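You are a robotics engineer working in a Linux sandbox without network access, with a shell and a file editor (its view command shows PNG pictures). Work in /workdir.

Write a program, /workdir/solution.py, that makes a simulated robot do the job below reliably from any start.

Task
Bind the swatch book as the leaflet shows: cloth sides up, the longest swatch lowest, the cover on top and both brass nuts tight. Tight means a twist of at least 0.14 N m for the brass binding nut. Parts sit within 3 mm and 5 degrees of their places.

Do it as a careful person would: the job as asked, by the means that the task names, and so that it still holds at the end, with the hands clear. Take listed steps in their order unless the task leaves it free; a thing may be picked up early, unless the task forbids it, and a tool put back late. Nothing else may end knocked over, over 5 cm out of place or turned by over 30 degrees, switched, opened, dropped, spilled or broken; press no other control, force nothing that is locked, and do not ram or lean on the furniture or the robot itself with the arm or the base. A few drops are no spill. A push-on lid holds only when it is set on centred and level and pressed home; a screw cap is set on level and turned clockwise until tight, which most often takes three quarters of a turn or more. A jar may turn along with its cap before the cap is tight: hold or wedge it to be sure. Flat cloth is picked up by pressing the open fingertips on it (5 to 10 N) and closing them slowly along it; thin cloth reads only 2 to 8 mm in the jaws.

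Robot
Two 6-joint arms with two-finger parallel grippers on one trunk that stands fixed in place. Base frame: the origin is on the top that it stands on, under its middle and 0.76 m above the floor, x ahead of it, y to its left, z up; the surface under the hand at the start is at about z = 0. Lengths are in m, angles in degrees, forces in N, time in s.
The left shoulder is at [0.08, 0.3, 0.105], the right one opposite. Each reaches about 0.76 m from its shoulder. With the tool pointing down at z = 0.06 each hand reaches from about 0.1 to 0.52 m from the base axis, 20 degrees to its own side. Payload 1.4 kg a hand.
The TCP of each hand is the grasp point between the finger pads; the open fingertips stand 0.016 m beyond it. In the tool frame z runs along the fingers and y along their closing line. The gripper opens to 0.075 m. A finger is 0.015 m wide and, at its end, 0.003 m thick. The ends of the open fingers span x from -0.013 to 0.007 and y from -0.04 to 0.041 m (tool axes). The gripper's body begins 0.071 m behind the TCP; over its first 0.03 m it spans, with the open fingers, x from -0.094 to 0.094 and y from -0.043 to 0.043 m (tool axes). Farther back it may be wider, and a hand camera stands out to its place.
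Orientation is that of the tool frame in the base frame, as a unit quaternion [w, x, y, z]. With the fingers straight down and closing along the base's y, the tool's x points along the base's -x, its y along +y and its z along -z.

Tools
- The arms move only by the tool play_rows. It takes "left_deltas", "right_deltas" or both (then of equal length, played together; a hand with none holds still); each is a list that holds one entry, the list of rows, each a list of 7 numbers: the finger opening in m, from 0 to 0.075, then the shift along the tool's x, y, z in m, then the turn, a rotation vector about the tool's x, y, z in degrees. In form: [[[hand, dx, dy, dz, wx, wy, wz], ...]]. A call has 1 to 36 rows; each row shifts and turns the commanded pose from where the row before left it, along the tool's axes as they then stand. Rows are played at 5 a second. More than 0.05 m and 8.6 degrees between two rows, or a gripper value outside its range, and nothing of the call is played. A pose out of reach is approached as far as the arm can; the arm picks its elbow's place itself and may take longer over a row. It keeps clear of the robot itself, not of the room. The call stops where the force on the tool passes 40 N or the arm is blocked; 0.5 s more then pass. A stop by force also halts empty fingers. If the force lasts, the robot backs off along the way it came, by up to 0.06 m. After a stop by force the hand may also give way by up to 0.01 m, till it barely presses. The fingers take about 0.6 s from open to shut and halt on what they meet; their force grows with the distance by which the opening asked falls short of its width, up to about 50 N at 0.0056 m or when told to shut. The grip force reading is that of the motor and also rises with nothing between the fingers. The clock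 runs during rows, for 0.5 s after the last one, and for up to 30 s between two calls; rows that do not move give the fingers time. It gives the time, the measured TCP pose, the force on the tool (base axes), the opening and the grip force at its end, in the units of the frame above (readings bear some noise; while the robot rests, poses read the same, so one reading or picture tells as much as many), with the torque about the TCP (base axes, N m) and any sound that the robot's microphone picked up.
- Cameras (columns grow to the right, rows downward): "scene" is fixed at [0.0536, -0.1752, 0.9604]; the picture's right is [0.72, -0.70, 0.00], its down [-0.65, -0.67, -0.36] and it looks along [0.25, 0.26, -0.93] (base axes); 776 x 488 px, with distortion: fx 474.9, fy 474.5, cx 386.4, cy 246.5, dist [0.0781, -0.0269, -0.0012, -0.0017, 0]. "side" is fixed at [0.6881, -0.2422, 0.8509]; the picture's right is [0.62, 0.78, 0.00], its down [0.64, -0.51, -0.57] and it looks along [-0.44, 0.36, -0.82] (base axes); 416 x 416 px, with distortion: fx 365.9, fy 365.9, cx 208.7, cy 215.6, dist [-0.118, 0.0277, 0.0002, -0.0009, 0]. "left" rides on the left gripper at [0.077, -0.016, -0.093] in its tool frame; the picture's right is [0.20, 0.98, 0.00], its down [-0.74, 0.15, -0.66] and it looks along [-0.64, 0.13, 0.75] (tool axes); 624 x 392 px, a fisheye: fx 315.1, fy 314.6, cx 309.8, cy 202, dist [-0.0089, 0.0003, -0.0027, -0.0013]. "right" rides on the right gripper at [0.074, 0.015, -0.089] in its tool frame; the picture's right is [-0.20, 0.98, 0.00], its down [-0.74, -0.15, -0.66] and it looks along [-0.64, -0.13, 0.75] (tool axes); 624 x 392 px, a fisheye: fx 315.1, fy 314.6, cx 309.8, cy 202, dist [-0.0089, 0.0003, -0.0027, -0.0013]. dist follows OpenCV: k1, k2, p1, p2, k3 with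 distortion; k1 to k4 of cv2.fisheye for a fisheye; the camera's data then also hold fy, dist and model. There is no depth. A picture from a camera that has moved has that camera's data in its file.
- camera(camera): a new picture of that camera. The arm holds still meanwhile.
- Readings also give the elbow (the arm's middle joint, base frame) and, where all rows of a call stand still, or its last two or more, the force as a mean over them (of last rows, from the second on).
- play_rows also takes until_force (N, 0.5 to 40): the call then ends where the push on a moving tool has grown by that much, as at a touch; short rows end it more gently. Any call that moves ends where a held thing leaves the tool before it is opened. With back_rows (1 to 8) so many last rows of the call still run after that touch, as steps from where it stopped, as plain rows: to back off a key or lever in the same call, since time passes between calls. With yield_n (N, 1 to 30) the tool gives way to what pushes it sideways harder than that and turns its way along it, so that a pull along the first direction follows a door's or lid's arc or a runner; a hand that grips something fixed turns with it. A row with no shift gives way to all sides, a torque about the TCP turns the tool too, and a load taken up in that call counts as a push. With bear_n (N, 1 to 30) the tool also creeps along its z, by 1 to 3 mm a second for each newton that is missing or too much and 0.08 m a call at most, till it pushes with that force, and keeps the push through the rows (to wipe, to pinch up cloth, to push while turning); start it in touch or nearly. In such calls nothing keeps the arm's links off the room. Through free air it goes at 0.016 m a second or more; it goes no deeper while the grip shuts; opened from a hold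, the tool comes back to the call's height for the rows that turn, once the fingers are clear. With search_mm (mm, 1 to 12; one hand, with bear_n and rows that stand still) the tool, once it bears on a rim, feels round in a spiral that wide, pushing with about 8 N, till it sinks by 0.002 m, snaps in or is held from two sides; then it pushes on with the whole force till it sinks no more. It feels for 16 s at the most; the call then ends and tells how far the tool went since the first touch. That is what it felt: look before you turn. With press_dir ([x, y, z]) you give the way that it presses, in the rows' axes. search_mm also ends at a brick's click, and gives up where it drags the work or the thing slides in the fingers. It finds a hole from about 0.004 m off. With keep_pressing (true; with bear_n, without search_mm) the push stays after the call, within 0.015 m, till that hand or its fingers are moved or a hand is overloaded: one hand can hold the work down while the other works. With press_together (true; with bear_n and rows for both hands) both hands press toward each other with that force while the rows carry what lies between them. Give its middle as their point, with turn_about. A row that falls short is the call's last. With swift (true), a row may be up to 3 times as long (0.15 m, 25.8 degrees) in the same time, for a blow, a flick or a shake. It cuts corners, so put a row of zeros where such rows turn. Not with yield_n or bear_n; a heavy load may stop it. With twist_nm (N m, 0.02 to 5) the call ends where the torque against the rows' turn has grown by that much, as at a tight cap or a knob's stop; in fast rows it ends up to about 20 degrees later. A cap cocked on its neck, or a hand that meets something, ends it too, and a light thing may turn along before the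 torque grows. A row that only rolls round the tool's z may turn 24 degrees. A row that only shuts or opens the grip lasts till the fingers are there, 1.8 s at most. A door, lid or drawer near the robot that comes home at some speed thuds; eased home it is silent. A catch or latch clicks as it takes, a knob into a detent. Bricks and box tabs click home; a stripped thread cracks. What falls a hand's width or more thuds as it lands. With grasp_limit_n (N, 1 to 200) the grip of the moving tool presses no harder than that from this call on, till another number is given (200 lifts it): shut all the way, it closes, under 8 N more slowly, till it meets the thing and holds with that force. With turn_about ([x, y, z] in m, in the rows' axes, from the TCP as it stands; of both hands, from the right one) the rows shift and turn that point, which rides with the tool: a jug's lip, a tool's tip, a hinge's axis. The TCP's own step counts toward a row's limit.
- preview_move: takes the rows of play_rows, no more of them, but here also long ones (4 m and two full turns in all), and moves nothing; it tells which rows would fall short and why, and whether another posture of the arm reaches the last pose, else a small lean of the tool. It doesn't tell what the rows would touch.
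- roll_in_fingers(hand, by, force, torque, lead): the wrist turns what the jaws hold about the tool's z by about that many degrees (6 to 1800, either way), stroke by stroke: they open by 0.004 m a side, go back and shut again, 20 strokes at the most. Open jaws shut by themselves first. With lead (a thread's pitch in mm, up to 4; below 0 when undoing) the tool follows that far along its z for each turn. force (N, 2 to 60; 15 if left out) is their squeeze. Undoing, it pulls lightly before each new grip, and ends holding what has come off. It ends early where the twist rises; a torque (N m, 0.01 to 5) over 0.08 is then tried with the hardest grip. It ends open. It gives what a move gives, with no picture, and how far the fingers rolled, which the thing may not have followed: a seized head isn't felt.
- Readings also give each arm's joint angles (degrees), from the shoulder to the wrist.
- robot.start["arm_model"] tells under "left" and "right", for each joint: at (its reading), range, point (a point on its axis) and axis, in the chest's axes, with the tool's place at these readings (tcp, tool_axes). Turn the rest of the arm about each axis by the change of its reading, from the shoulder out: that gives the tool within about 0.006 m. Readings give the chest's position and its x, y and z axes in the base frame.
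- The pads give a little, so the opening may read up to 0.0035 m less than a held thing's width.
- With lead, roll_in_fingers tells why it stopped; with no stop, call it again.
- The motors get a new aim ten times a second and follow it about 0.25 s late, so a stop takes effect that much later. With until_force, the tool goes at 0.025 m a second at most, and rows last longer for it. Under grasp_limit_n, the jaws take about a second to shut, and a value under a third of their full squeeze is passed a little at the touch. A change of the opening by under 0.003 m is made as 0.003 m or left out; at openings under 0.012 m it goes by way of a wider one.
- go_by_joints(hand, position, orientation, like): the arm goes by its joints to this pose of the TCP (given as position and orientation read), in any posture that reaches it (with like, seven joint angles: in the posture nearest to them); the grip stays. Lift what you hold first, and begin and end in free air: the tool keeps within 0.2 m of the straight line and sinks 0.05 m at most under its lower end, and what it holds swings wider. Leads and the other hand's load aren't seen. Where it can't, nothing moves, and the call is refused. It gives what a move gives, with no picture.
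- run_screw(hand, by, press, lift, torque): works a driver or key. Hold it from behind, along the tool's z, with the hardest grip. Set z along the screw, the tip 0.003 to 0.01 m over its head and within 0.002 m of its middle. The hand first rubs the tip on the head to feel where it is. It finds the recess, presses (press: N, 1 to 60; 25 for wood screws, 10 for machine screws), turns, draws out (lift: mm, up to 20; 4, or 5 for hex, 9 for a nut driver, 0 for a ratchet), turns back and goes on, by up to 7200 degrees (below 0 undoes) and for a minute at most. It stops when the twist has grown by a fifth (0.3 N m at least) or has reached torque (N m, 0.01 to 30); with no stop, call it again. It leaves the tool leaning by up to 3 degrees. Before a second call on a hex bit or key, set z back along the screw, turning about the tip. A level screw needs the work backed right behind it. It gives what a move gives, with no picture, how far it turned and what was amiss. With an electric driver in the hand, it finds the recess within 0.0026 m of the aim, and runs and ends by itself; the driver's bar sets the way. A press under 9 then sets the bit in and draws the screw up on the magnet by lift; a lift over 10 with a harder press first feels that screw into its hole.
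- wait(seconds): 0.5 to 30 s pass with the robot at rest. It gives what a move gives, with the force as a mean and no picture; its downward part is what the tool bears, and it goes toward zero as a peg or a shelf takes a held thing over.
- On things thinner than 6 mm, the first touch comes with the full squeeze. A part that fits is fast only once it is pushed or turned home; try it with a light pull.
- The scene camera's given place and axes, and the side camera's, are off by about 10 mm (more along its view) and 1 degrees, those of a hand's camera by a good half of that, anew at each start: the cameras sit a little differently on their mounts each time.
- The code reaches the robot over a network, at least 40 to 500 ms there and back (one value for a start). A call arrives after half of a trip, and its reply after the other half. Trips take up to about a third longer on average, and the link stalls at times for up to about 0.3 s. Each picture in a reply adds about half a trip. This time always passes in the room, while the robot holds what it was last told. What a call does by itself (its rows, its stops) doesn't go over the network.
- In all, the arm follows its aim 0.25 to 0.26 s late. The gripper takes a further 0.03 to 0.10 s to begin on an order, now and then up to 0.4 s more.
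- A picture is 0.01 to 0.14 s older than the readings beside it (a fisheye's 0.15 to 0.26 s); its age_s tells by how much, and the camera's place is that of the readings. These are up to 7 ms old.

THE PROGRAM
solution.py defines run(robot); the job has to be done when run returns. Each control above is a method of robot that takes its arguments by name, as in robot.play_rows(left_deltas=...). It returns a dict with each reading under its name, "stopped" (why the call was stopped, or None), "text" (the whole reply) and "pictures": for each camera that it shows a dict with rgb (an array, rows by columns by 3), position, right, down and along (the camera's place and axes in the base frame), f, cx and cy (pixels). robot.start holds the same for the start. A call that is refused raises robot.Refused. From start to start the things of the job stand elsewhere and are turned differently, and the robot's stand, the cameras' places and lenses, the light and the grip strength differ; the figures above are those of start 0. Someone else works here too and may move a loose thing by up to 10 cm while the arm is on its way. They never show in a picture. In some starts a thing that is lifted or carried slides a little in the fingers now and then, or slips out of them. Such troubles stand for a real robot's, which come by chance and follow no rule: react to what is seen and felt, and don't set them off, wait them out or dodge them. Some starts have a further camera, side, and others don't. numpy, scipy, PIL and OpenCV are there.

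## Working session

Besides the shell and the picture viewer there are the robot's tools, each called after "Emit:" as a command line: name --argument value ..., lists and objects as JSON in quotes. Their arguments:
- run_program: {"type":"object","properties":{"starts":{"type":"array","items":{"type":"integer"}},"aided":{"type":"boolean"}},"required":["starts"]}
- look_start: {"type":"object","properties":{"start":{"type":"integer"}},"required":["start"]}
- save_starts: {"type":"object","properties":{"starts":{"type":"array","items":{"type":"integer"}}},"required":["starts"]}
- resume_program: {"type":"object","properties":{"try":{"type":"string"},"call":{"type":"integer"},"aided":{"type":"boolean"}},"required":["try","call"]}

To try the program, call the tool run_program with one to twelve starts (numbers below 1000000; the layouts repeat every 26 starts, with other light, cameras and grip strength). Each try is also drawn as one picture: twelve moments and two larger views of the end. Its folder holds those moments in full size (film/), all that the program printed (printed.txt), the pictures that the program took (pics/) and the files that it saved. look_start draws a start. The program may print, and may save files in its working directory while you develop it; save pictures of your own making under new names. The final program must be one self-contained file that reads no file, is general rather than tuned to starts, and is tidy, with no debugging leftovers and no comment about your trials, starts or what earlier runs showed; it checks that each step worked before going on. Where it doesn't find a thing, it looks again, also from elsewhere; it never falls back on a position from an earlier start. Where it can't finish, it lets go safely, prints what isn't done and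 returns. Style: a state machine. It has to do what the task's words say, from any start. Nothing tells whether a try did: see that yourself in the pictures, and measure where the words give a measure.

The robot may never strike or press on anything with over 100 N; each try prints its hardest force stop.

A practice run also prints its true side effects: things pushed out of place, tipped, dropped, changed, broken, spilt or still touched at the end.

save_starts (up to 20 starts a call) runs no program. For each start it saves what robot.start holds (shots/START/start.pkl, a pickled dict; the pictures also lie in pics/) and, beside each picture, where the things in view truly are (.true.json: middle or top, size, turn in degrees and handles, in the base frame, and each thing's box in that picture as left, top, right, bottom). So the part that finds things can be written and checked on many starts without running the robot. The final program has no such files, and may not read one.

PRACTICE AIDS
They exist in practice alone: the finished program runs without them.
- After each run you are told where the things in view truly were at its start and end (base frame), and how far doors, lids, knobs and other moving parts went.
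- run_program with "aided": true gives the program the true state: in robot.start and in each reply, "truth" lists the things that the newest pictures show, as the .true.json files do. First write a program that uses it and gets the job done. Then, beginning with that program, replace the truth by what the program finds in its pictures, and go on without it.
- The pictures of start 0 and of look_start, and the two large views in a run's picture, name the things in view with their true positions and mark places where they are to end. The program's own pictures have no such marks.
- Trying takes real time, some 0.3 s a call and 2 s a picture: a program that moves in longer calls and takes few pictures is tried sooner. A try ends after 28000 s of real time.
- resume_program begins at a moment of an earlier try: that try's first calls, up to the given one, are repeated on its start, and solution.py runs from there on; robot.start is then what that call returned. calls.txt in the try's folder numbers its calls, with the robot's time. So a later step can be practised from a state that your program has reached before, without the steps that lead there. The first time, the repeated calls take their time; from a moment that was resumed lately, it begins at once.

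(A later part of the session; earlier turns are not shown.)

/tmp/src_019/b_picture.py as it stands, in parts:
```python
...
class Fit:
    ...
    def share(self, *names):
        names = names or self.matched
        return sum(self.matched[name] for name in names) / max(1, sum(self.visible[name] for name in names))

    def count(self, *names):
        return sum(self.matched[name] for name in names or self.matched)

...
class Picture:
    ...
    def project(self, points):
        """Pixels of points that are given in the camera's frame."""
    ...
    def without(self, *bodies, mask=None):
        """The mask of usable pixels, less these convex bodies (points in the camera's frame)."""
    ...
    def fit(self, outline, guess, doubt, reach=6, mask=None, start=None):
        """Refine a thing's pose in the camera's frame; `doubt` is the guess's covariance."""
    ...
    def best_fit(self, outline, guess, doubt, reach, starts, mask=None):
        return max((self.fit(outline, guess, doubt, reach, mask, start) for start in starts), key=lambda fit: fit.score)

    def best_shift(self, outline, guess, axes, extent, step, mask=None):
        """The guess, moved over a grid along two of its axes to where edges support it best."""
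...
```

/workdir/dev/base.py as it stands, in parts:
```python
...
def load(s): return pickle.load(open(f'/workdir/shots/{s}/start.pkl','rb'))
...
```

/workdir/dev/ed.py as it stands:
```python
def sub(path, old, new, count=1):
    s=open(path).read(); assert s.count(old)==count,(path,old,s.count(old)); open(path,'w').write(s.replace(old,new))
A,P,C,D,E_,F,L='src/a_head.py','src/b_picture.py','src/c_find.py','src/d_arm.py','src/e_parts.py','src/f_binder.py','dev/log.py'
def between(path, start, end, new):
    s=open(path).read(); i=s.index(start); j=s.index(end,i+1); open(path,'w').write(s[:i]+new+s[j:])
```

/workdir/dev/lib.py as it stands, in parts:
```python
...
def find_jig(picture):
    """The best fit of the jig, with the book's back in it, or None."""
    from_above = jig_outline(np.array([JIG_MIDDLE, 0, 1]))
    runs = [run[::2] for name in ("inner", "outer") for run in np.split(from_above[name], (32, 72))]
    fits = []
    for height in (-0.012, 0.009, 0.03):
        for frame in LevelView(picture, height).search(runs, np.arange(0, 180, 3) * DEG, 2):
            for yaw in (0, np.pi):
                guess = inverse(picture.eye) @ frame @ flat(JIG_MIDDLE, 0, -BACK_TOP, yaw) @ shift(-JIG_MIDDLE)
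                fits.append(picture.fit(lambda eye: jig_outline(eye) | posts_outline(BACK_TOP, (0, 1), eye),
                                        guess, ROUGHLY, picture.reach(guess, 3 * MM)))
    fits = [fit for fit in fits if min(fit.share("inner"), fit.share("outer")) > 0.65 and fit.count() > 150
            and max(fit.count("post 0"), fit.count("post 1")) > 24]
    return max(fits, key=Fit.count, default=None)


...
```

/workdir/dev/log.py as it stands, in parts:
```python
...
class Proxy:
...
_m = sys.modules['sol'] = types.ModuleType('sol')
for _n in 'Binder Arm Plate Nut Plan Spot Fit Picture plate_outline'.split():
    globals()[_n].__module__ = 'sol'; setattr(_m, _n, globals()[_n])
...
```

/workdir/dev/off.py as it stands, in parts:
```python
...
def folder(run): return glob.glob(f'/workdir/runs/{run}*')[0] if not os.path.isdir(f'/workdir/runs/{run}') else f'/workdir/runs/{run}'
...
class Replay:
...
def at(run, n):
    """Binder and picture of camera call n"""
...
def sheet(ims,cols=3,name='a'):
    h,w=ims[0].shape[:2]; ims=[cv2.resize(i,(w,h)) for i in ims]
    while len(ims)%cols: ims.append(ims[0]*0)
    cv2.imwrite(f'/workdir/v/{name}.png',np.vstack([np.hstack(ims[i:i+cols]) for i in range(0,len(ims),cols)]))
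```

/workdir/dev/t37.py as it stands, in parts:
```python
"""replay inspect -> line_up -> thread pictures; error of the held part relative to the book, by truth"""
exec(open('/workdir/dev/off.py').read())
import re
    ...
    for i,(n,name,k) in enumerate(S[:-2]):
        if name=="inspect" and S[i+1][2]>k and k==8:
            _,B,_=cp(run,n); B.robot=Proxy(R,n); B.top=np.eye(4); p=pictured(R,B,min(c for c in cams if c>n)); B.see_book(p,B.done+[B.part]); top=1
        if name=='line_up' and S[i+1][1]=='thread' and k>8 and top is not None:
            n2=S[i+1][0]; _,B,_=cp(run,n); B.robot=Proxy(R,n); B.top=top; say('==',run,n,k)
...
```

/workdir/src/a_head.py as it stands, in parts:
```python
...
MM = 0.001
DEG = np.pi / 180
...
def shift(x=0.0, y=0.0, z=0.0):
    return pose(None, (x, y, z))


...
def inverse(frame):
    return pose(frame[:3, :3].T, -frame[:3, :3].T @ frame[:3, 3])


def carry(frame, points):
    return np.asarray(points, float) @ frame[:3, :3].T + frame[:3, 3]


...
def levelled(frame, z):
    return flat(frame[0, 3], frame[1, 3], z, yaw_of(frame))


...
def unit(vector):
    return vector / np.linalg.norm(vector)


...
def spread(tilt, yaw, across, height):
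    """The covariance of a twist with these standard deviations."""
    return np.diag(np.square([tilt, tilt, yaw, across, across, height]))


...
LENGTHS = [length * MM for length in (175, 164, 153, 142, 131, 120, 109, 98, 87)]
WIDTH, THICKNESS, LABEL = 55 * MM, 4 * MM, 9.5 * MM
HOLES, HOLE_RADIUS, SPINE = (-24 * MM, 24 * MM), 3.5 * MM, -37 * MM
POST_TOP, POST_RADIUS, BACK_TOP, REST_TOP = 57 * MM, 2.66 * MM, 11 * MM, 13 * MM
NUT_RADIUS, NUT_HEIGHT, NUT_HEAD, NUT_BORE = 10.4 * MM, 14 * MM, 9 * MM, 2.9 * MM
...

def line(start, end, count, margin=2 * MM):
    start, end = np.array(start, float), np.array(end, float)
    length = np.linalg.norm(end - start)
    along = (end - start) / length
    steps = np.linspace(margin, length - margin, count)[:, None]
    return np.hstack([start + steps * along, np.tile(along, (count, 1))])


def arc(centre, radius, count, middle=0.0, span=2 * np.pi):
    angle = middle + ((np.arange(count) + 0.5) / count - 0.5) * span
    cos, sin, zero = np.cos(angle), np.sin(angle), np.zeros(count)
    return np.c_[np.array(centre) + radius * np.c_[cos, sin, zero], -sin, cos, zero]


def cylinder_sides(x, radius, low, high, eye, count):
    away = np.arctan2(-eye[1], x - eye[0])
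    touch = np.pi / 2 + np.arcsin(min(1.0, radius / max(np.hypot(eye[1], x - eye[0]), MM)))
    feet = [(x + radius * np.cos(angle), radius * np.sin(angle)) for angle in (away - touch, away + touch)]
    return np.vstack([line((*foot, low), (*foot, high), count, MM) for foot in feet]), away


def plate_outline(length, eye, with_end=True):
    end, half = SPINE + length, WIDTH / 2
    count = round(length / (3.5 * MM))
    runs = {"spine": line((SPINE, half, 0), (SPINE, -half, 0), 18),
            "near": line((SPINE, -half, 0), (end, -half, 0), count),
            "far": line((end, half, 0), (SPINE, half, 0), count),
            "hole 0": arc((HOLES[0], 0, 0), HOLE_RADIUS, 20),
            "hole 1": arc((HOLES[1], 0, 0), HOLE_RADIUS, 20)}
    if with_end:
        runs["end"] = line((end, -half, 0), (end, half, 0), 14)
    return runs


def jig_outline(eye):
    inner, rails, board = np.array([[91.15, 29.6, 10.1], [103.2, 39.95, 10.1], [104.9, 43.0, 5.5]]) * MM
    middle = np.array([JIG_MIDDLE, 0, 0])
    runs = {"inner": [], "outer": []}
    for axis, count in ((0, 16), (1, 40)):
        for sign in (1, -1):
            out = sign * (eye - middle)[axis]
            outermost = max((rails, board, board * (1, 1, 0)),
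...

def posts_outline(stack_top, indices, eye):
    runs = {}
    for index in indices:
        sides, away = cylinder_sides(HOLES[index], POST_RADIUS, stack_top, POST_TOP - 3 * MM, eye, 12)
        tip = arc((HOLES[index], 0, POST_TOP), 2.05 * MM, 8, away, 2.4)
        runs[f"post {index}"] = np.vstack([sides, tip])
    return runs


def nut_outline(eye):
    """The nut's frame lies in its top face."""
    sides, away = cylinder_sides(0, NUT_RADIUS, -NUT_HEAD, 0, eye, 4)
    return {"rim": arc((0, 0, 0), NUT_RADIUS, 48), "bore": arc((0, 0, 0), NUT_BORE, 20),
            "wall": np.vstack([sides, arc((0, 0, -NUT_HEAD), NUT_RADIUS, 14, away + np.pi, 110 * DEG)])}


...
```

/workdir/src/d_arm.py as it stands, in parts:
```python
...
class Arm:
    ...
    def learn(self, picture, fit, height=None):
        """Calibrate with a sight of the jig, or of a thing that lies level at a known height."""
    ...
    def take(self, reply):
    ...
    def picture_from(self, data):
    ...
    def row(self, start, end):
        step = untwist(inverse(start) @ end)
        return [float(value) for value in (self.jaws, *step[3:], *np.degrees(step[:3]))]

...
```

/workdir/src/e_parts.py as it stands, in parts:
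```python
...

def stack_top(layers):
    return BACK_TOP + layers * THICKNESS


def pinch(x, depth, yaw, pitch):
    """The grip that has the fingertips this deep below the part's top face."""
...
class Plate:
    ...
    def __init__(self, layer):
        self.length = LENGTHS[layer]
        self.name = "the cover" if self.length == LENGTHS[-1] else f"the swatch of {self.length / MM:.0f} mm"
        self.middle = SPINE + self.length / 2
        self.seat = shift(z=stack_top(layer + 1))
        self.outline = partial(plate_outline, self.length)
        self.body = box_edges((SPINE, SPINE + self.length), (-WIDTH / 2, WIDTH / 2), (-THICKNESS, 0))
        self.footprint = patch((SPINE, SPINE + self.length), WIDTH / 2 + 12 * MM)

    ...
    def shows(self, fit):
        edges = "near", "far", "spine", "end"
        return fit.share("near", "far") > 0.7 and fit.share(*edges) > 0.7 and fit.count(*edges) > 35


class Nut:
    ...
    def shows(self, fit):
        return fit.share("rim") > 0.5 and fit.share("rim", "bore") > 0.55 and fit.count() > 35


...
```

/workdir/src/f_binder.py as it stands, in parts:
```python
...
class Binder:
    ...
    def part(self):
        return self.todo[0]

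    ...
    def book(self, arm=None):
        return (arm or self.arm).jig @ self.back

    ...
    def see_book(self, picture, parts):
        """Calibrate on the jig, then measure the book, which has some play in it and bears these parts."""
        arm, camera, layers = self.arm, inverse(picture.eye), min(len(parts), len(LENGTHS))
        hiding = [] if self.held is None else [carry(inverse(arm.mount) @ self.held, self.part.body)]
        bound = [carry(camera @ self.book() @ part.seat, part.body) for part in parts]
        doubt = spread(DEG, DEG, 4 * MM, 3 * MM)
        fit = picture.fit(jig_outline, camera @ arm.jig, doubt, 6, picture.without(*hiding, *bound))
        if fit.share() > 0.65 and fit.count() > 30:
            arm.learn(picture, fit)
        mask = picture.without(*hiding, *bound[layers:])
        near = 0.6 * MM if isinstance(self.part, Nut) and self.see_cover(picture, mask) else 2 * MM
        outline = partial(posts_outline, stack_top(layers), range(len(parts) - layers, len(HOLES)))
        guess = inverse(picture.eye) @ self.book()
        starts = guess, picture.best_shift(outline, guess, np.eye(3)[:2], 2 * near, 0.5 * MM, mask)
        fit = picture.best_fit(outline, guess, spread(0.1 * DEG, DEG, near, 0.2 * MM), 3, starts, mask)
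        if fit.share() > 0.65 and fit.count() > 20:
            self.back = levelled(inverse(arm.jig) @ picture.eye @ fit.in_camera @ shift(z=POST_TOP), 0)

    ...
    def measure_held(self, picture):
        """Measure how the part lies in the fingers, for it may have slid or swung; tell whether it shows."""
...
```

View /workdir/v/a.png

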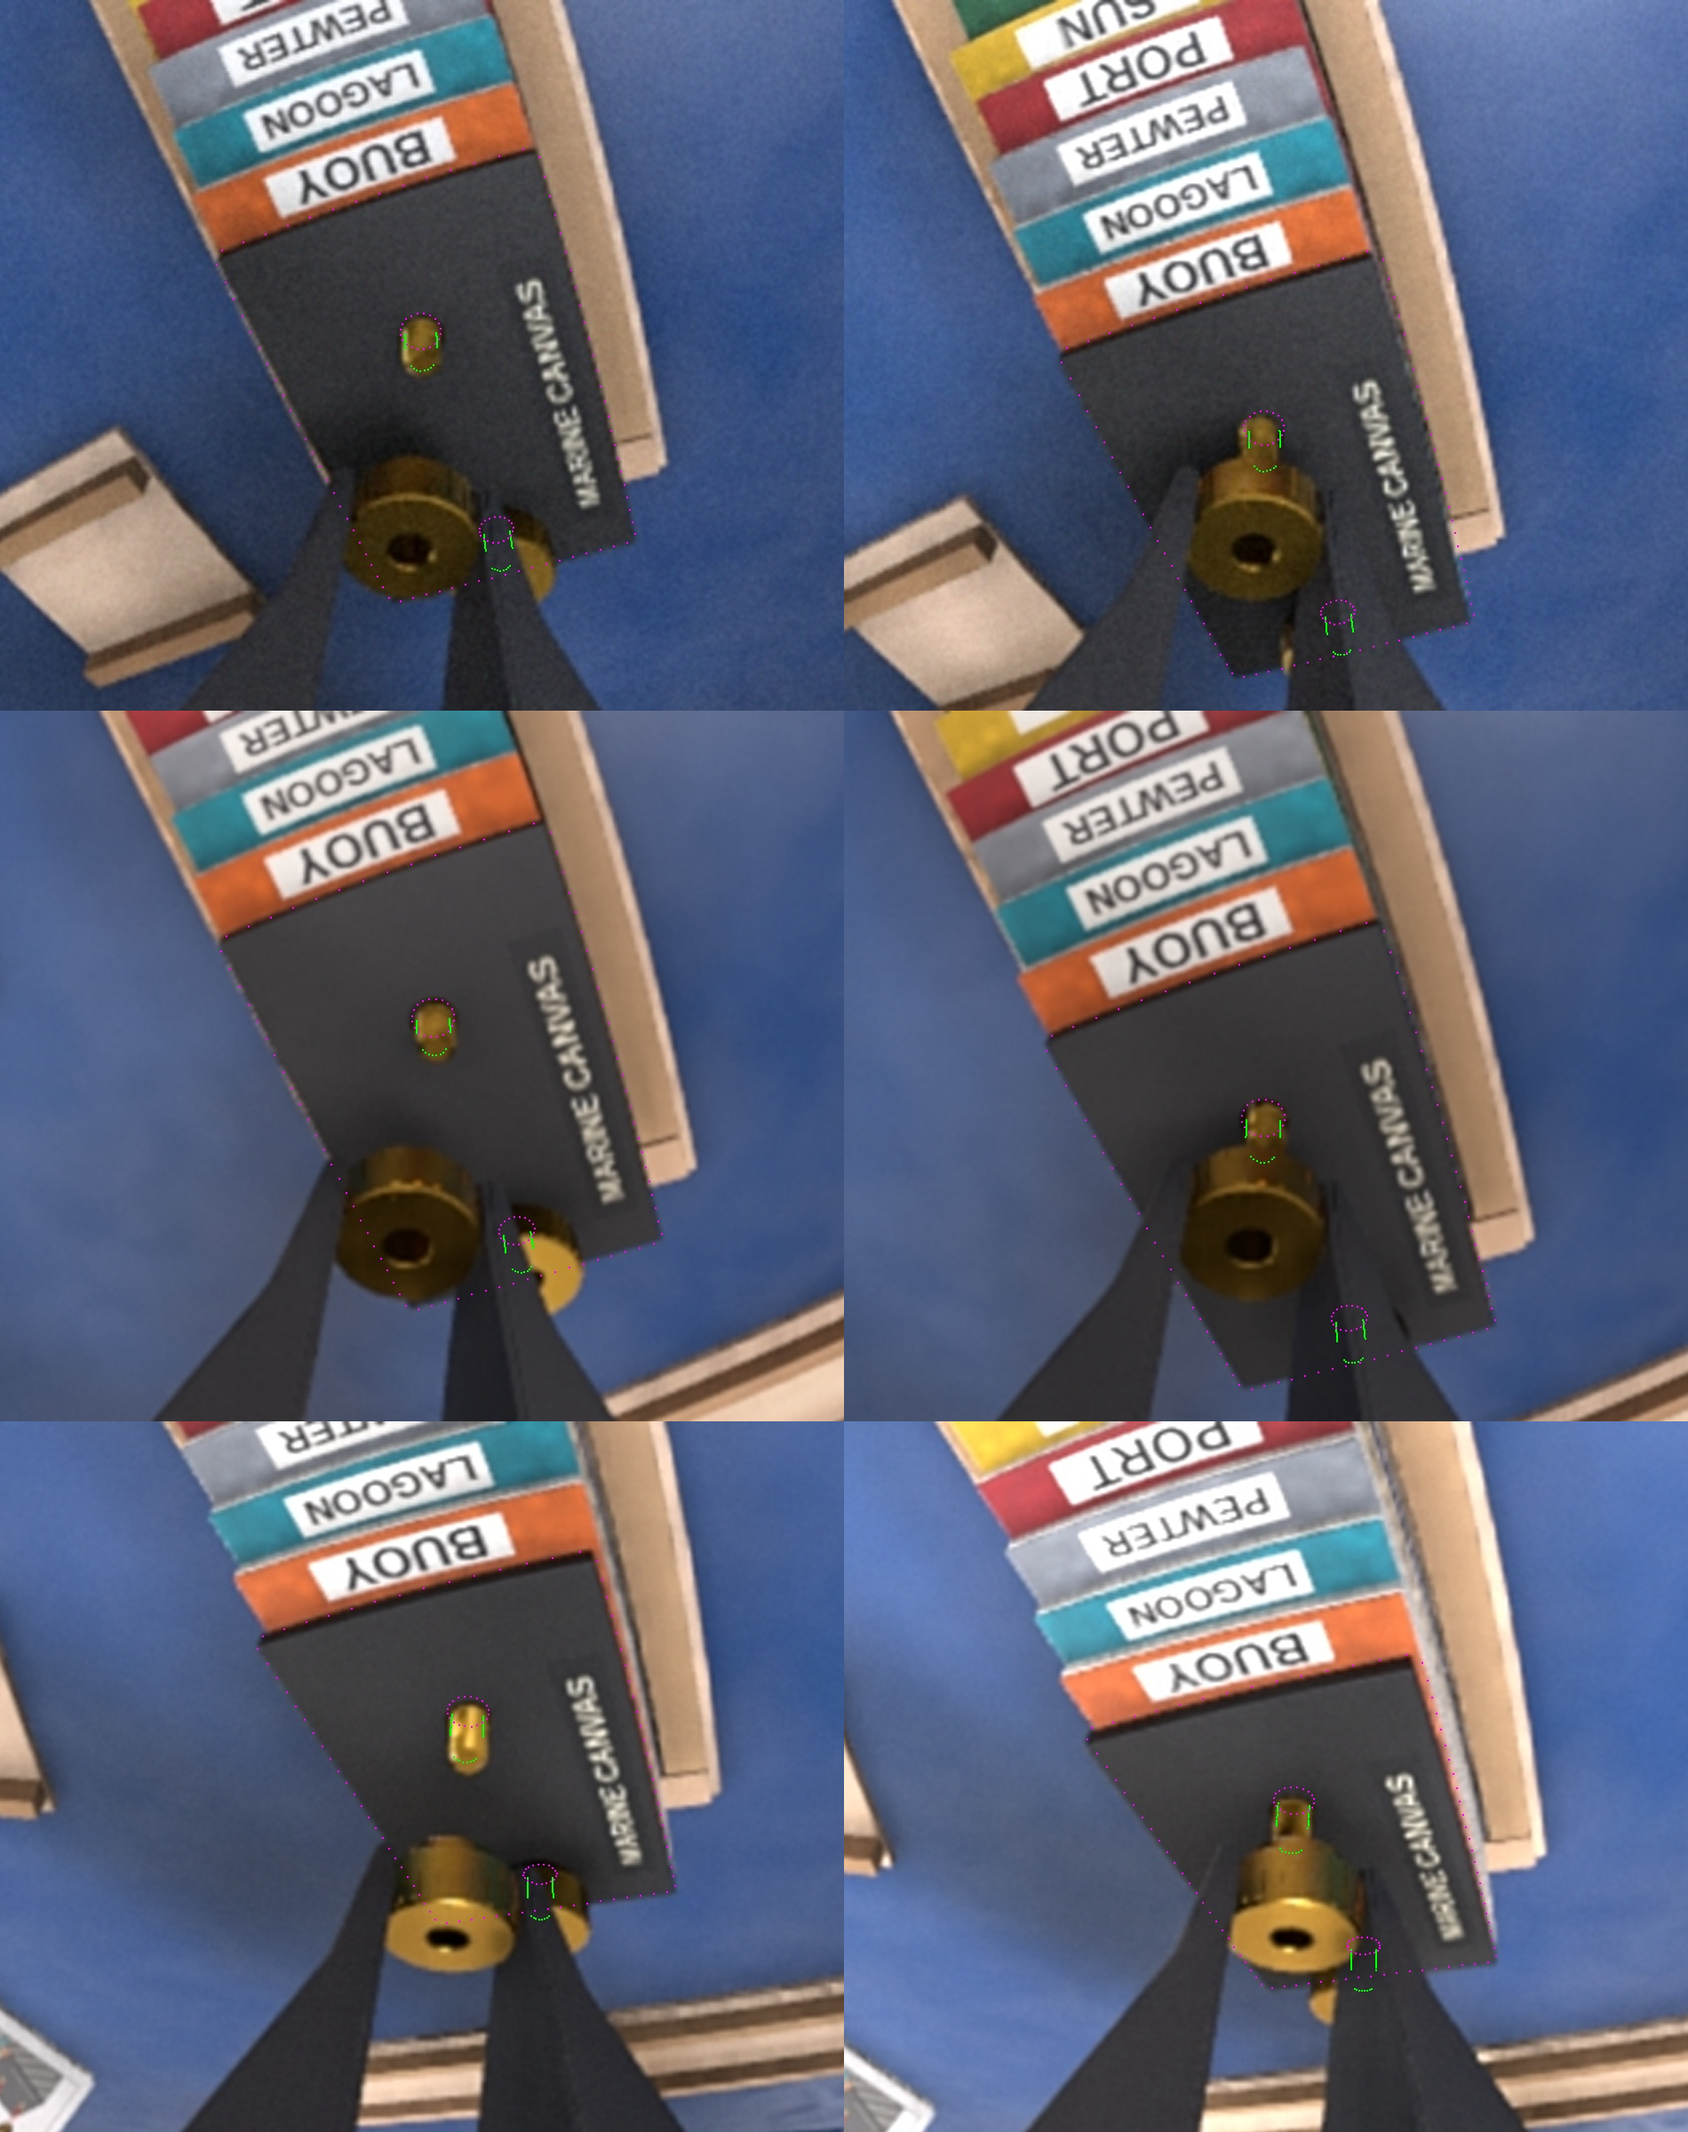

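```bash
cd /workdir && cat > /tmp/t.py <<'EOF'
exec(open('/workdir/dev/off.py').read())
ims=[]
for run,n,k in (('019_start56',478,1),('019_start58',341,1),('019_start58',341,0),('019_start64',289,1),('019_start73',112,1),('019_start76',449,1),('019_start76',368,0),('019_start70',60,1)):
    R=Replay(run); cams=[x[0] for x in R.R if x[1]=='camera' and x[0]>n]
    B,p=at(run,cams[1])
    if B.held is not None: B.measure_held(p)
    B.see_book(p,B.done); T=inverse(p.eye)@B.book()@shift(HOLES[k]); eye=inverse(T)[:3,3]; side=unit(np.array([-eye[1],eye[0],0]))
    u,z=np.meshgrid(np.arange(-6,6.01,.05),np.arange(63,25,-.05)); X=u[...,None]*MM*side+z[...,None]*MM*np.array([0,0,1])
    im=cv2.remap(p.data['rgb'][...,::-1].copy(),p.project(carry(T,X)).astype(np.float32),None,cv2.INTER_CUBIC)
    for a in (-2.66,2.66): im[::6,int((a+6)/.05)]=(0,255,0)
    for a in (57,54,47): im[int((63-a)/.05),::6]=(255,0,255)
    cv2.putText(im,f'{np.degrees(np.arctan2(np.hypot(*eye[:2]),eye[2]-.057)):.0f}',(5,20),0,.7,(0,0,255),2); ims.append(im)
sheet(ims,8)
EOF
python3 /tmp/t.py >/dev/null
```

```text
(no output)
```

View /workdir/v/a.png

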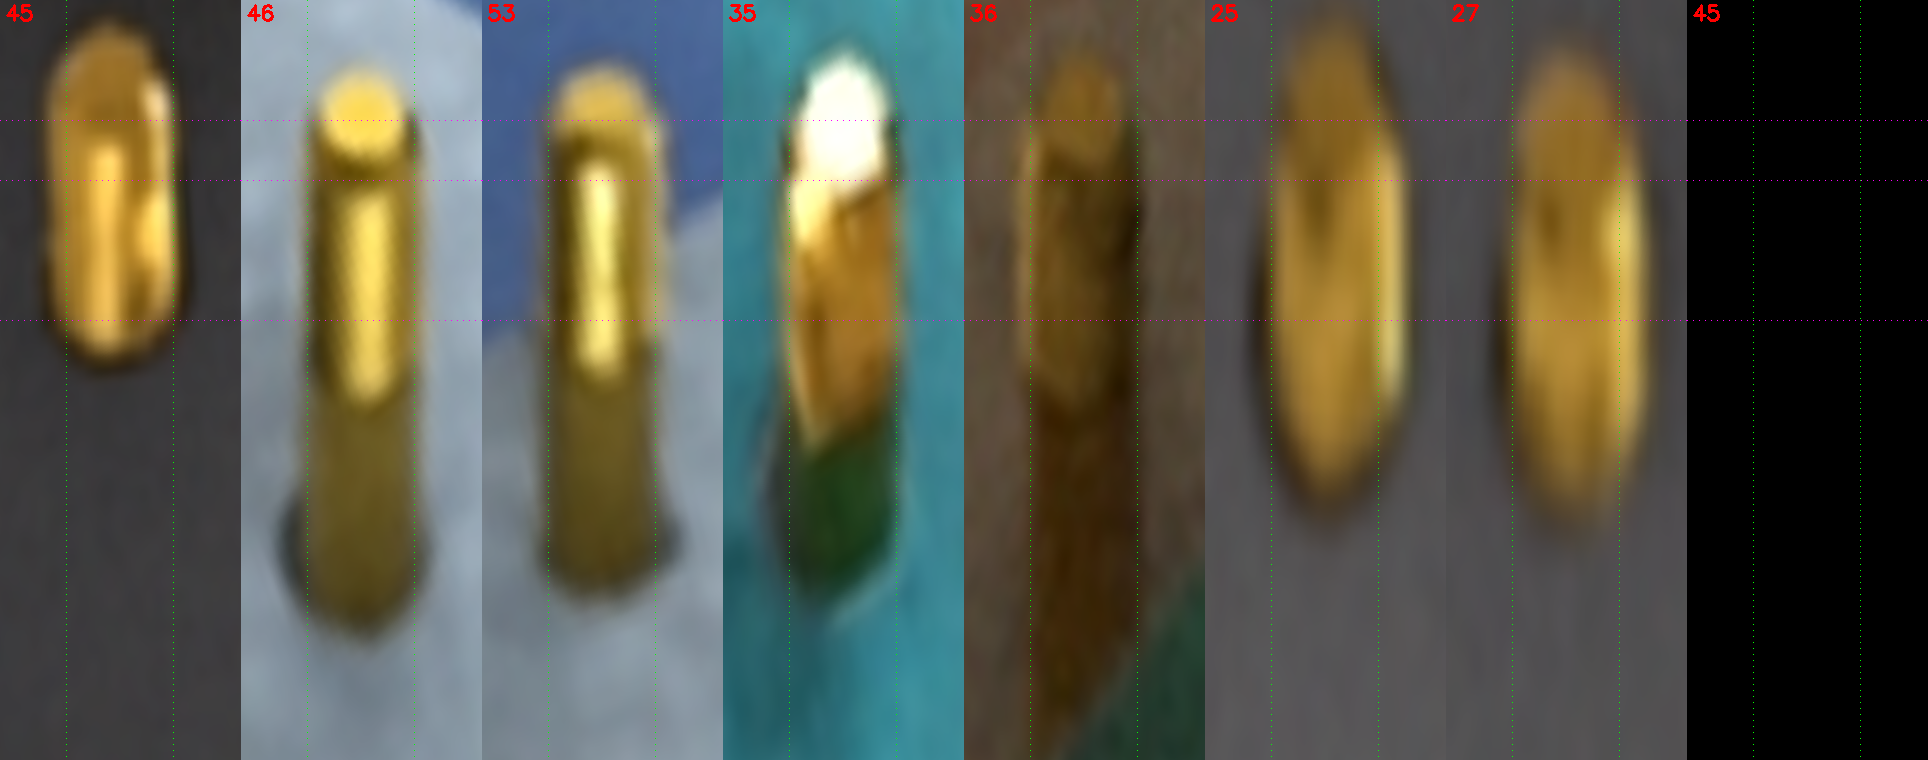

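```bash
cd /workdir && cat > /tmp/e6.py <<'EOF'
exec(open('/workdir/dev/ed.py').read())
sub(A,"""    if with_end:
        runs["end"] = line((end, -half, 0), (end, half, 0), 14)
    return runs
""","""    if with_end:
        runs["end"] = line((end, -half, 0), (end, half, 0), 14)
    return runs


def cover_outline(eye):
    \"\"\"The cover's sides are as dark as its top, so of those that face the eye the lower edge shows.\"\"\"
    runs = plate_outline(LENGTHS[-1], eye)
    for run in (runs[name] for name in EDGES):
        run[:, 2] -= THICKNESS * (np.cross(eye - run[0, :3], run[0, 3:])[2] > 0)
    return runs
""")
sub(A,"POST_TOP, POST_RADIUS, BACK_TOP","EDGES = \"near\", \"far\", \"spine\", \"end\"\nPOST_TOP, POST_RADIUS, BACK_TOP")
sub(E_,"""        self.length = LENGTHS[layer]
        self.name = "the cover" if self.length == LENGTHS[-1] else f"the swatch of {self.length / MM:.0f} mm"
""","""        self.length, is_cover = LENGTHS[layer], layer == len(LENGTHS) - 1
        self.name = "the cover" if is_cover else f"the swatch of {self.length / MM:.0f} mm"
""")
sub(E_,"self.outline = partial(plate_outline, self.length)","self.outline = cover_outline if is_cover else partial(plate_outline, self.length)")
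sub(E_,"""        edges = "near", "far", "spine", "end"
        return fit.share("near", "far") > 0.7 and fit.share(*edges) > 0.7 and fit.count(*edges) > 35""","""        return fit.share("near", "far") > 0.7 and fit.share(*EDGES) > 0.7 and fit.count(*EDGES) > 35""")
sub(L,"Picture plate_outline'","Picture plate_outline cover_outline'")
EOF
python3 /tmp/e6.py; cat >> dev/off.py <<'EOF'
_cp1=cp
def cp(run,n):
    name,B,n=_cp1(run,n)
    for p in B.todo+B.done:
        if p.name=='the cover': p.outline=cover_outline
    return name,B,n
def pictured(R,B,n):
    last=[x for x in R.R if x[0]<n and x[1] not in('camera','preview_move')][-1][3]
    for a in B.arms.values(): a.take(last)
    _,_,args,r=[x for x in R.R if x[0]==n][0]; c=args['camera']; B.robot.truth=r.get('truth',[]); B.arm=B.arms[c]
    return B.arm.picture_from({**r['pictures'][c],'rgb':cv2.imread(R.files[n])[...,::-1].copy()})
def states(run):
    import re
    return [(int(m[1]),m[2],int(m[3])) for m in re.finditer(r'(?m)^ *[\d.]+ #(\d+) (\w+) \[(\d+)\]',open(folder(run)+'/log.txt').read())]
EOF
cat > /tmp/t.py <<'EOF'
exec(open('/workdir/dev/off.py').read())
LOG=open('/dev/null','w'); res={}
for d in sorted(glob.glob('/workdir/runs/019_*')):
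    run=os.path.basename(d); R=Replay(run); S=states(run)
    for i,(n,name,k) in enumerate(S):
        if name=='thread' and S[i-1][1]=='line_up':
            _,B,_=cp(run,n); B.robot=Proxy(R,n); p=pictured(R,B,n); B.see_book(p,B.done)
            mask=p.without(carry(inverse(B.arm.mount)@B.held,B.part.body)); g=inverse(p.eye)@B.book(); row=[]
            for POST_RADIUS in (2.66*MM,2.8*MM,2.95*MM,3.1*MM):
                o=partial(posts_outline,stack_top(B.layers),range(max(0,k-9),2)); f=p.best_fit(o,g,spread(.1*DEG,DEG,MM,.2*MM),3,(g,p.best_shift(o,g,np.eye(3)[:2],2*MM,.5*MM,mask)),mask); row.append(f.share())
            POST_RADIUS=2.66*MM; res.setdefault(k,[]).append(row)
for k in sorted(res): print(k,np.mean(res[k],0),np.min(res[k],0))
EOF
python3 /tmp/t.py
```

```text
0 [0.93 0.93 0.87 0.72] [0.84 0.73 0.62 0.53]
1 [0.88 0.91 0.81 0.66] [0.75 0.81 0.72 0.58]
2 [0.88 0.93 0.9  0.76] [0.72 0.84 0.69 0.62]
3 [0.88 0.9  0.86 0.72] [0.76 0.8  0.72 0.58]
4 [0.81 0.85 0.88 0.82] [0.72 0.73 0.78 0.69]
5 [0.87 0.9  0.85 0.76] [0.75 0.77 0.69 0.61]
6 [0.9  0.92 0.88 0.71] [0.8  0.73 0.72 0.56]
7 [0.93 0.97 0.92 0.76] [0.78 0.92 0.8  0.64]
8 [0.77 0.85 0.84 0.81] [0.67 0.69 0.69 0.67]
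9 [0.76 0.74 0.79 0.9 ] [0.56 0.56 0.56 0.77]
10 [0.85 0.81 0.78 0.95] [0.25 0.56 0.56 0.75]
```

```bash
cd /workdir && cat > /tmp/e7.py <<'EOF'
exec(open('/workdir/dev/ed.py').read())
sub(A,"57 * MM, 2.66 * MM,","57 * MM, 2.8 * MM,")
between(A,"def posts_outline(","def nut_outline(",'''def posts_outline(layers, indices, eye):
    """Against the dark cover the bright posts look thicker."""
    runs, glare = {}, 0.3 * MM * (layers == len(LENGTHS))
    for index in indices:
        sides, away = cylinder_sides(HOLES[index], POST_RADIUS + glare, stack_top(layers), POST_TOP - 3 * MM, eye, 12)
        tip = arc((HOLES[index], 0, POST_TOP), 2.05 * MM + glare, 8, away, 2.4)
        runs[f"post {index}"] = np.vstack([sides, tip])
    return runs


''')
sub(E_,"""def stack_top(layers):
    return BACK_TOP + layers * THICKNESS


""","")
sub(A,"""def line(start, end, count""","""def stack_top(layers):
    return BACK_TOP + layers * THICKNESS


def line(start, end, count""")
sub(C,"posts_outline(BACK_TOP, (0, 1), eye)","posts_outline(0, (0, 1), eye)")
sub(F,"partial(posts_outline, stack_top(layers), range","partial(posts_outline, layers, range")
EOF
python3 /tmp/e7.py; sed -i 's/and k>8 and top/and k>7 and top/; s/>k and k==8:/>k and k==7:/' dev/t37.py; (python3 dev/t37.py '016_*' > /tmp/o1 2>&1 &) ; python3 dev/t37.py '019_*'; sleep 8; cat /tmp/o1; python3 - <<'EOF'
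import pickle,glob,numpy as np
np.set_printoptions(precision=1,suppress=True,linewidth=200)
A=sum((pickle.load(open(f,'rb')) for f in glob.glob('/tmp/t37_*.pkl')),[]); A=[r for r in A if np.isfinite(r[4][0])]
for k in (8,9,10):
  R=[r for r in A if r[2]==k]
  print(k,len(R),*[np.percentile([np.hypot(*r[i]) for r in R],[50,90,100]) for i in (4,5,6)], np.mean([r[5] for r in R],0),np.mean([r[6] for r in R],0))
for r in A:
    if max(np.hypot(*r[5]),np.hypot(*r[6]))>2.: print(*r)
EOF
grep -h cover /tmp/t37_01?.log | grep -c True;  grep -h cover /tmp/t37_01?.log | grep False | cut -c1-150
```

```text
8 22 [0.8 1.3 2.2] [0.8 1.1 1.4] [0.7 1.2 1.6] [-0.2  0.2] [-0.2  0.1]
9 22 [1.2 2.4 2.7] [1.1 1.9 2.5] [1.1 2.1 2.6] [0.3 0.4] [ 0.8 -0.2]
10 22 [1.6 3.5 5.3] [1.  1.9 2.1] [1.5 3.2 3.4] [-0.6  0.2] [-0.5 -0.6]
016_start31 332 9 left [2.1 0.4] [ 2.5 -0.3] [1.8 0.6] True
016_start35 333 9 left [-0.8  2.6] [-0.4  2. ] [0.1 0.9] True
016_start38 309 9 left [ 2.  -1.3] [ 1.3 -0.3] [ 2.2 -1.4] True
016_start42 385 10 left [-1.9  0.4] [-2.1 -0.2] [-3.1 -1. ] True
019_start61 349 10 left [-2.3 -0.3] [-2.  -0.5] [-3.4 -0.2] True
019_start62 348 10 left [-0.7 -0.4] [-0.9 -0.4] [-2.6 -0.3] True
019_start64 341 9 left [0.1 1.2] [0.5 1. ] [2.1 0.4] True
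019_start70 408 10 left [-0.5 -0.3] [-0.3  0.2] [ 1.9 -1.2] True
019_start73 361 10 left [0.1 1. ] [0.2 0.2] [ 3.1 -1. ] True
019_start76 368 9 left [2.4 0.2] [1.7 0.3] [ 2.5 -0.6] True
87
    cover False [0.9 0.7 0.0 | 0.0 0.0 0.2] spine:7/7 near:11/25 far:19/19 hole 0:0/0 hole 1:6/10 end:14/14
```

```bash
cd /workdir && cp src/f_binder.py /tmp/f_cover.py && cat > /tmp/e8.py <<'EOF'
exec(open('/workdir/dev/ed.py').read())
between(F,"    def see_book(self, picture, parts):","    def measure_held(self, picture):",'''    def see_book(self, picture, parts):
        """Calibrate on the jig, then measure the posts: the book, which bears these parts, has some play in it."""
        arm, camera, layers = self.arm, inverse(picture.eye), min(len(parts), len(LENGTHS))
        hiding = [] if self.held is None else [carry(inverse(arm.mount) @ self.held, self.part.body)]
        bound = [carry(camera @ self.book() @ part.seat, part.body) for part in parts]
        doubt = spread(DEG, DEG, 4 * MM, 3 * MM)
        fit = picture.fit(jig_outline, camera @ arm.jig, doubt, 6, picture.without(*hiding, *bound))
        if fit.share() > 0.65 and fit.count() > 30:
            arm.learn(picture, fit)
        outline = partial(posts_outline, layers, range(len(parts) - layers, len(HOLES)))
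        guess, mask = inverse(picture.eye) @ self.book(), picture.without(*hiding, *bound[layers:])
        starts = guess, picture.best_shift(outline, guess, np.eye(3)[:2], 4 * MM, 0.5 * MM, mask)
        fit = picture.best_fit(outline, guess, spread(0.1 * DEG, DEG, 2 * MM, 0.2 * MM), 3, starts, mask)
        if fit.share() > 0.65 and min(fit.count(f"post {post}") for post in self.part.posts) > 14:
            self.back = levelled(inverse(arm.jig) @ picture.eye @ fit.in_camera @ shift(z=POST_TOP), 0)

''')
EOF
python3 /tmp/e8.py; cat > dev/t38.py <<'EOF'
import pickle,glob,numpy as np
np.set_printoptions(precision=1,suppress=True,linewidth=200)
A=sum((pickle.load(open(f,'rb')) for f in glob.glob('/tmp/t37_*.pkl')),[]); A=[r for r in A if np.isfinite(r[4][0])]
for k in (8,9,10):
  R=[r for r in A if r[2]==k]
  print(k,len(R),*[np.percentile([np.hypot(*r[i]) for r in R],[50,90,100]) for i in (4,5,6)], np.mean([r[5] for r in R],0),np.mean([r[6] for r in R],0))
for r in A:
    if max(np.hypot(*r[5]),np.hypot(*r[6]))>2.: print(*r)
EOF
(python3 dev/t37.py '016_*' > /tmp/o1 2>&1 &) ; python3 dev/t37.py '019_*'; sleep 8; cat /tmp/o1; python3 dev/t38.py; grep -h -A4 "== .* \(9\|10\)$" /tmp/t37_019.log | grep "book" | sed 's/book (.*) back/back/; s/BACK.*//' | paste - - | cut -c1-190
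```

```text
8 22 [0.8 1.3 2.2] [0.8 1.1 1.4] [0.7 1.2 1.6] [-0.2  0.2] [-0.2  0.1]
9 22 [1.2 2.4 2.7] [1.1 1.9 2.6] [1.1 2.  2.6] [0.4 0.4] [0.4 0.3]
10 22 [1.6 3.5 5.4] [1.1 1.7 1.9] [1.  1.6 1.9] [-0.4  0.3] [-0.4  0.2]
016_start31 332 9 left [2.1 0.4] [ 2.6 -0.3] [ 2.5 -0.4] True
016_start35 333 9 left [-0.8  2.6] [-0.4  2. ] [-0.4  2. ] True
    back [-1.0 -0.4 0.0 | 0.0 0.0 0.3] | post 0:32/32 post 1:31/32 	    back [-1.0 -0.4 0.0 | 0.0 0.0 0.3] | post 0:5/5 post 1:24/32 
    back [-0.5 1.2 0.0 | 0.0 0.0 0.3] | post 1:32/32 	    back [-0.5 1.2 0.0 | 0.0 0.0 0.3] | post 1:0/0 
    back [0.1 1.1 0.0 | 0.0 0.0 0.7] | post 0:31/32 post 1:24/32 	    back [0.1 1.1 0.0 | 0.0 0.0 0.7] | post 0:0/0 post 1:32/32 
    back [0.9 0.8 0.0 | 0.0 0.0 -0.5] | post 1:31/32 	    back [0.9 0.8 0.0 | 0.0 0.0 -0.5] | post 1:0/0 
    back [1.1 0.5 0.0 | 0.0 0.0 -0.4] | post 0:28/32 post 1:20/32 	    back [1.1 0.5 0.0 | 0.0 0.0 -0.4] | post 0:0/0 post 1:32/32 
    back [1.2 0.1 0.0 | 0.0 0.0 0.7] | post 1:32/32 	    back [1.2 0.1 0.0 | 0.0 0.0 0.7] | post 1:0/0 
    back [-0.5 -0.4 0.0 | 0.0 0.0 -0.0] | post 0:32/32 post 1:32/32 	    back [-0.5 -0.4 0.0 | 0.0 0.0 -0.0] | post 0:0/0 post 1:32/32 
    back [0.2 0.9 0.0 | 0.0 0.0 1.0] | post 1:32/32 	    back [0.3 1.3 0.0 | 0.0 0.0 1.0] | post 1:19/19 
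    back [0.8 -0.7 0.0 | 0.0 0.0 0.3] | post 0:32/32 post 1:20/20 	    back [0.8 -0.7 0.0 | 0.0 0.0 0.3] | post 0:0/0 post 1:32/32 
    back [1.5 -0.2 0.0 | 0.0 0.0 0.4] | post 1:31/32 	    back [1.5 -0.2 0.0 | 0.0 0.0 0.4] | post 1:0/0 
    back [-1.8 1.1 0.0 | 0.0 0.0 -0.0] | post 0:32/32 post 1:32/32 	    back [-1.8 1.1 0.0 | 0.0 0.0 -0.0] | post 0:3/3 post 1:31/32 
    back [0.1 0.5 0.0 | 0.0 0.0 0.1] | post 1:32/32 	    back [0.1 0.5 0.0 | 0.0 0.0 0.1] | post 1:0/0 
    back [-0.9 -0.3 0.0 | 0.0 0.0 0.1] | post 0:32/32 post 1:20/32 	    back [-0.9 -0.3 0.0 | 0.0 0.0 0.1] | post 0:0/0 post 1:32/32 
    back [0.1 1.5 0.0 | 0.0 0.0 0.3] | post 1:32/32 	    back [0.1 1.5 0.0 | 0.0 0.0 0.3] | post 1:0/0 
    back [0.9 -0.5 0.0 | 0.0 0.0 -0.1] | post 0:32/32 post 1:27/32 	    back [0.9 -0.5 0.0 | 0.0 0.0 -0.1] | post 0:0/0 post 1:32/32 
    back [0.1 0.5 0.0 | 0.0 0.0 -0.1] | post 1:32/32 	    back [0.1 0.5 0.0 | 0.0 0.0 -0.1] | post 1:0/0 
    back [-0.1 -0.5 0.0 | 0.0 0.0 0.0] | post 0:32/32 post 1:20/32 	    back [-0.1 -0.5 0.0 | 0.0 0.0 0.0] | post 0:0/0 post 1:27/32 
    back [1.0 0.5 0.0 | 0.0 0.0 -0.1] | post 1:32/32 	    back [1.0 0.5 0.0 | 0.0 0.0 -0.1] | post 1:0/0 
    back [-0.4 0.3 0.0 | 0.0 0.0 1.0] | post 0:32/32 post 1:25/32 	    back [-0.4 0.3 0.0 | 0.0 0.0 1.0] | post 0:0/0 post 1:28/32 
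    back [0.7 0.3 0.0 | 0.0 0.0 1.4] | post 1:31/32 	    back [0.7 0.3 0.0 | 0.0 0.0 1.4] | post 1:0/0 
    back [0.1 1.5 0.0 | 0.0 0.0 0.9] | post 0:28/32 post 1:0/0 	    back [0.1 1.5 0.0 | 0.0 0.0 0.9] | post 0:0/0 post 1:27/32 
    back [0.6 -0.1 0.0 | 0.0 0.0 0.9] | post 1:29/32 	    back [0.6 -0.1 0.0 | 0.0 0.0 0.9] | post 1:0/0 
    back [-0.5 -1.0 0.0 | 0.0 0.0 0.4] | post 0:31/32 post 1:23/32 	    back [-0.5 -1.0 0.0 | 0.0 0.0 0.4] | post 0:0/0 post 1:29/32 
    back [1.3 -0.7 0.0 | 0.0 0.0 1.5] | post 1:32/32 	    back [1.3 -0.7 0.0 | 0.0 0.0 1.5] | post 1:0/0 
```

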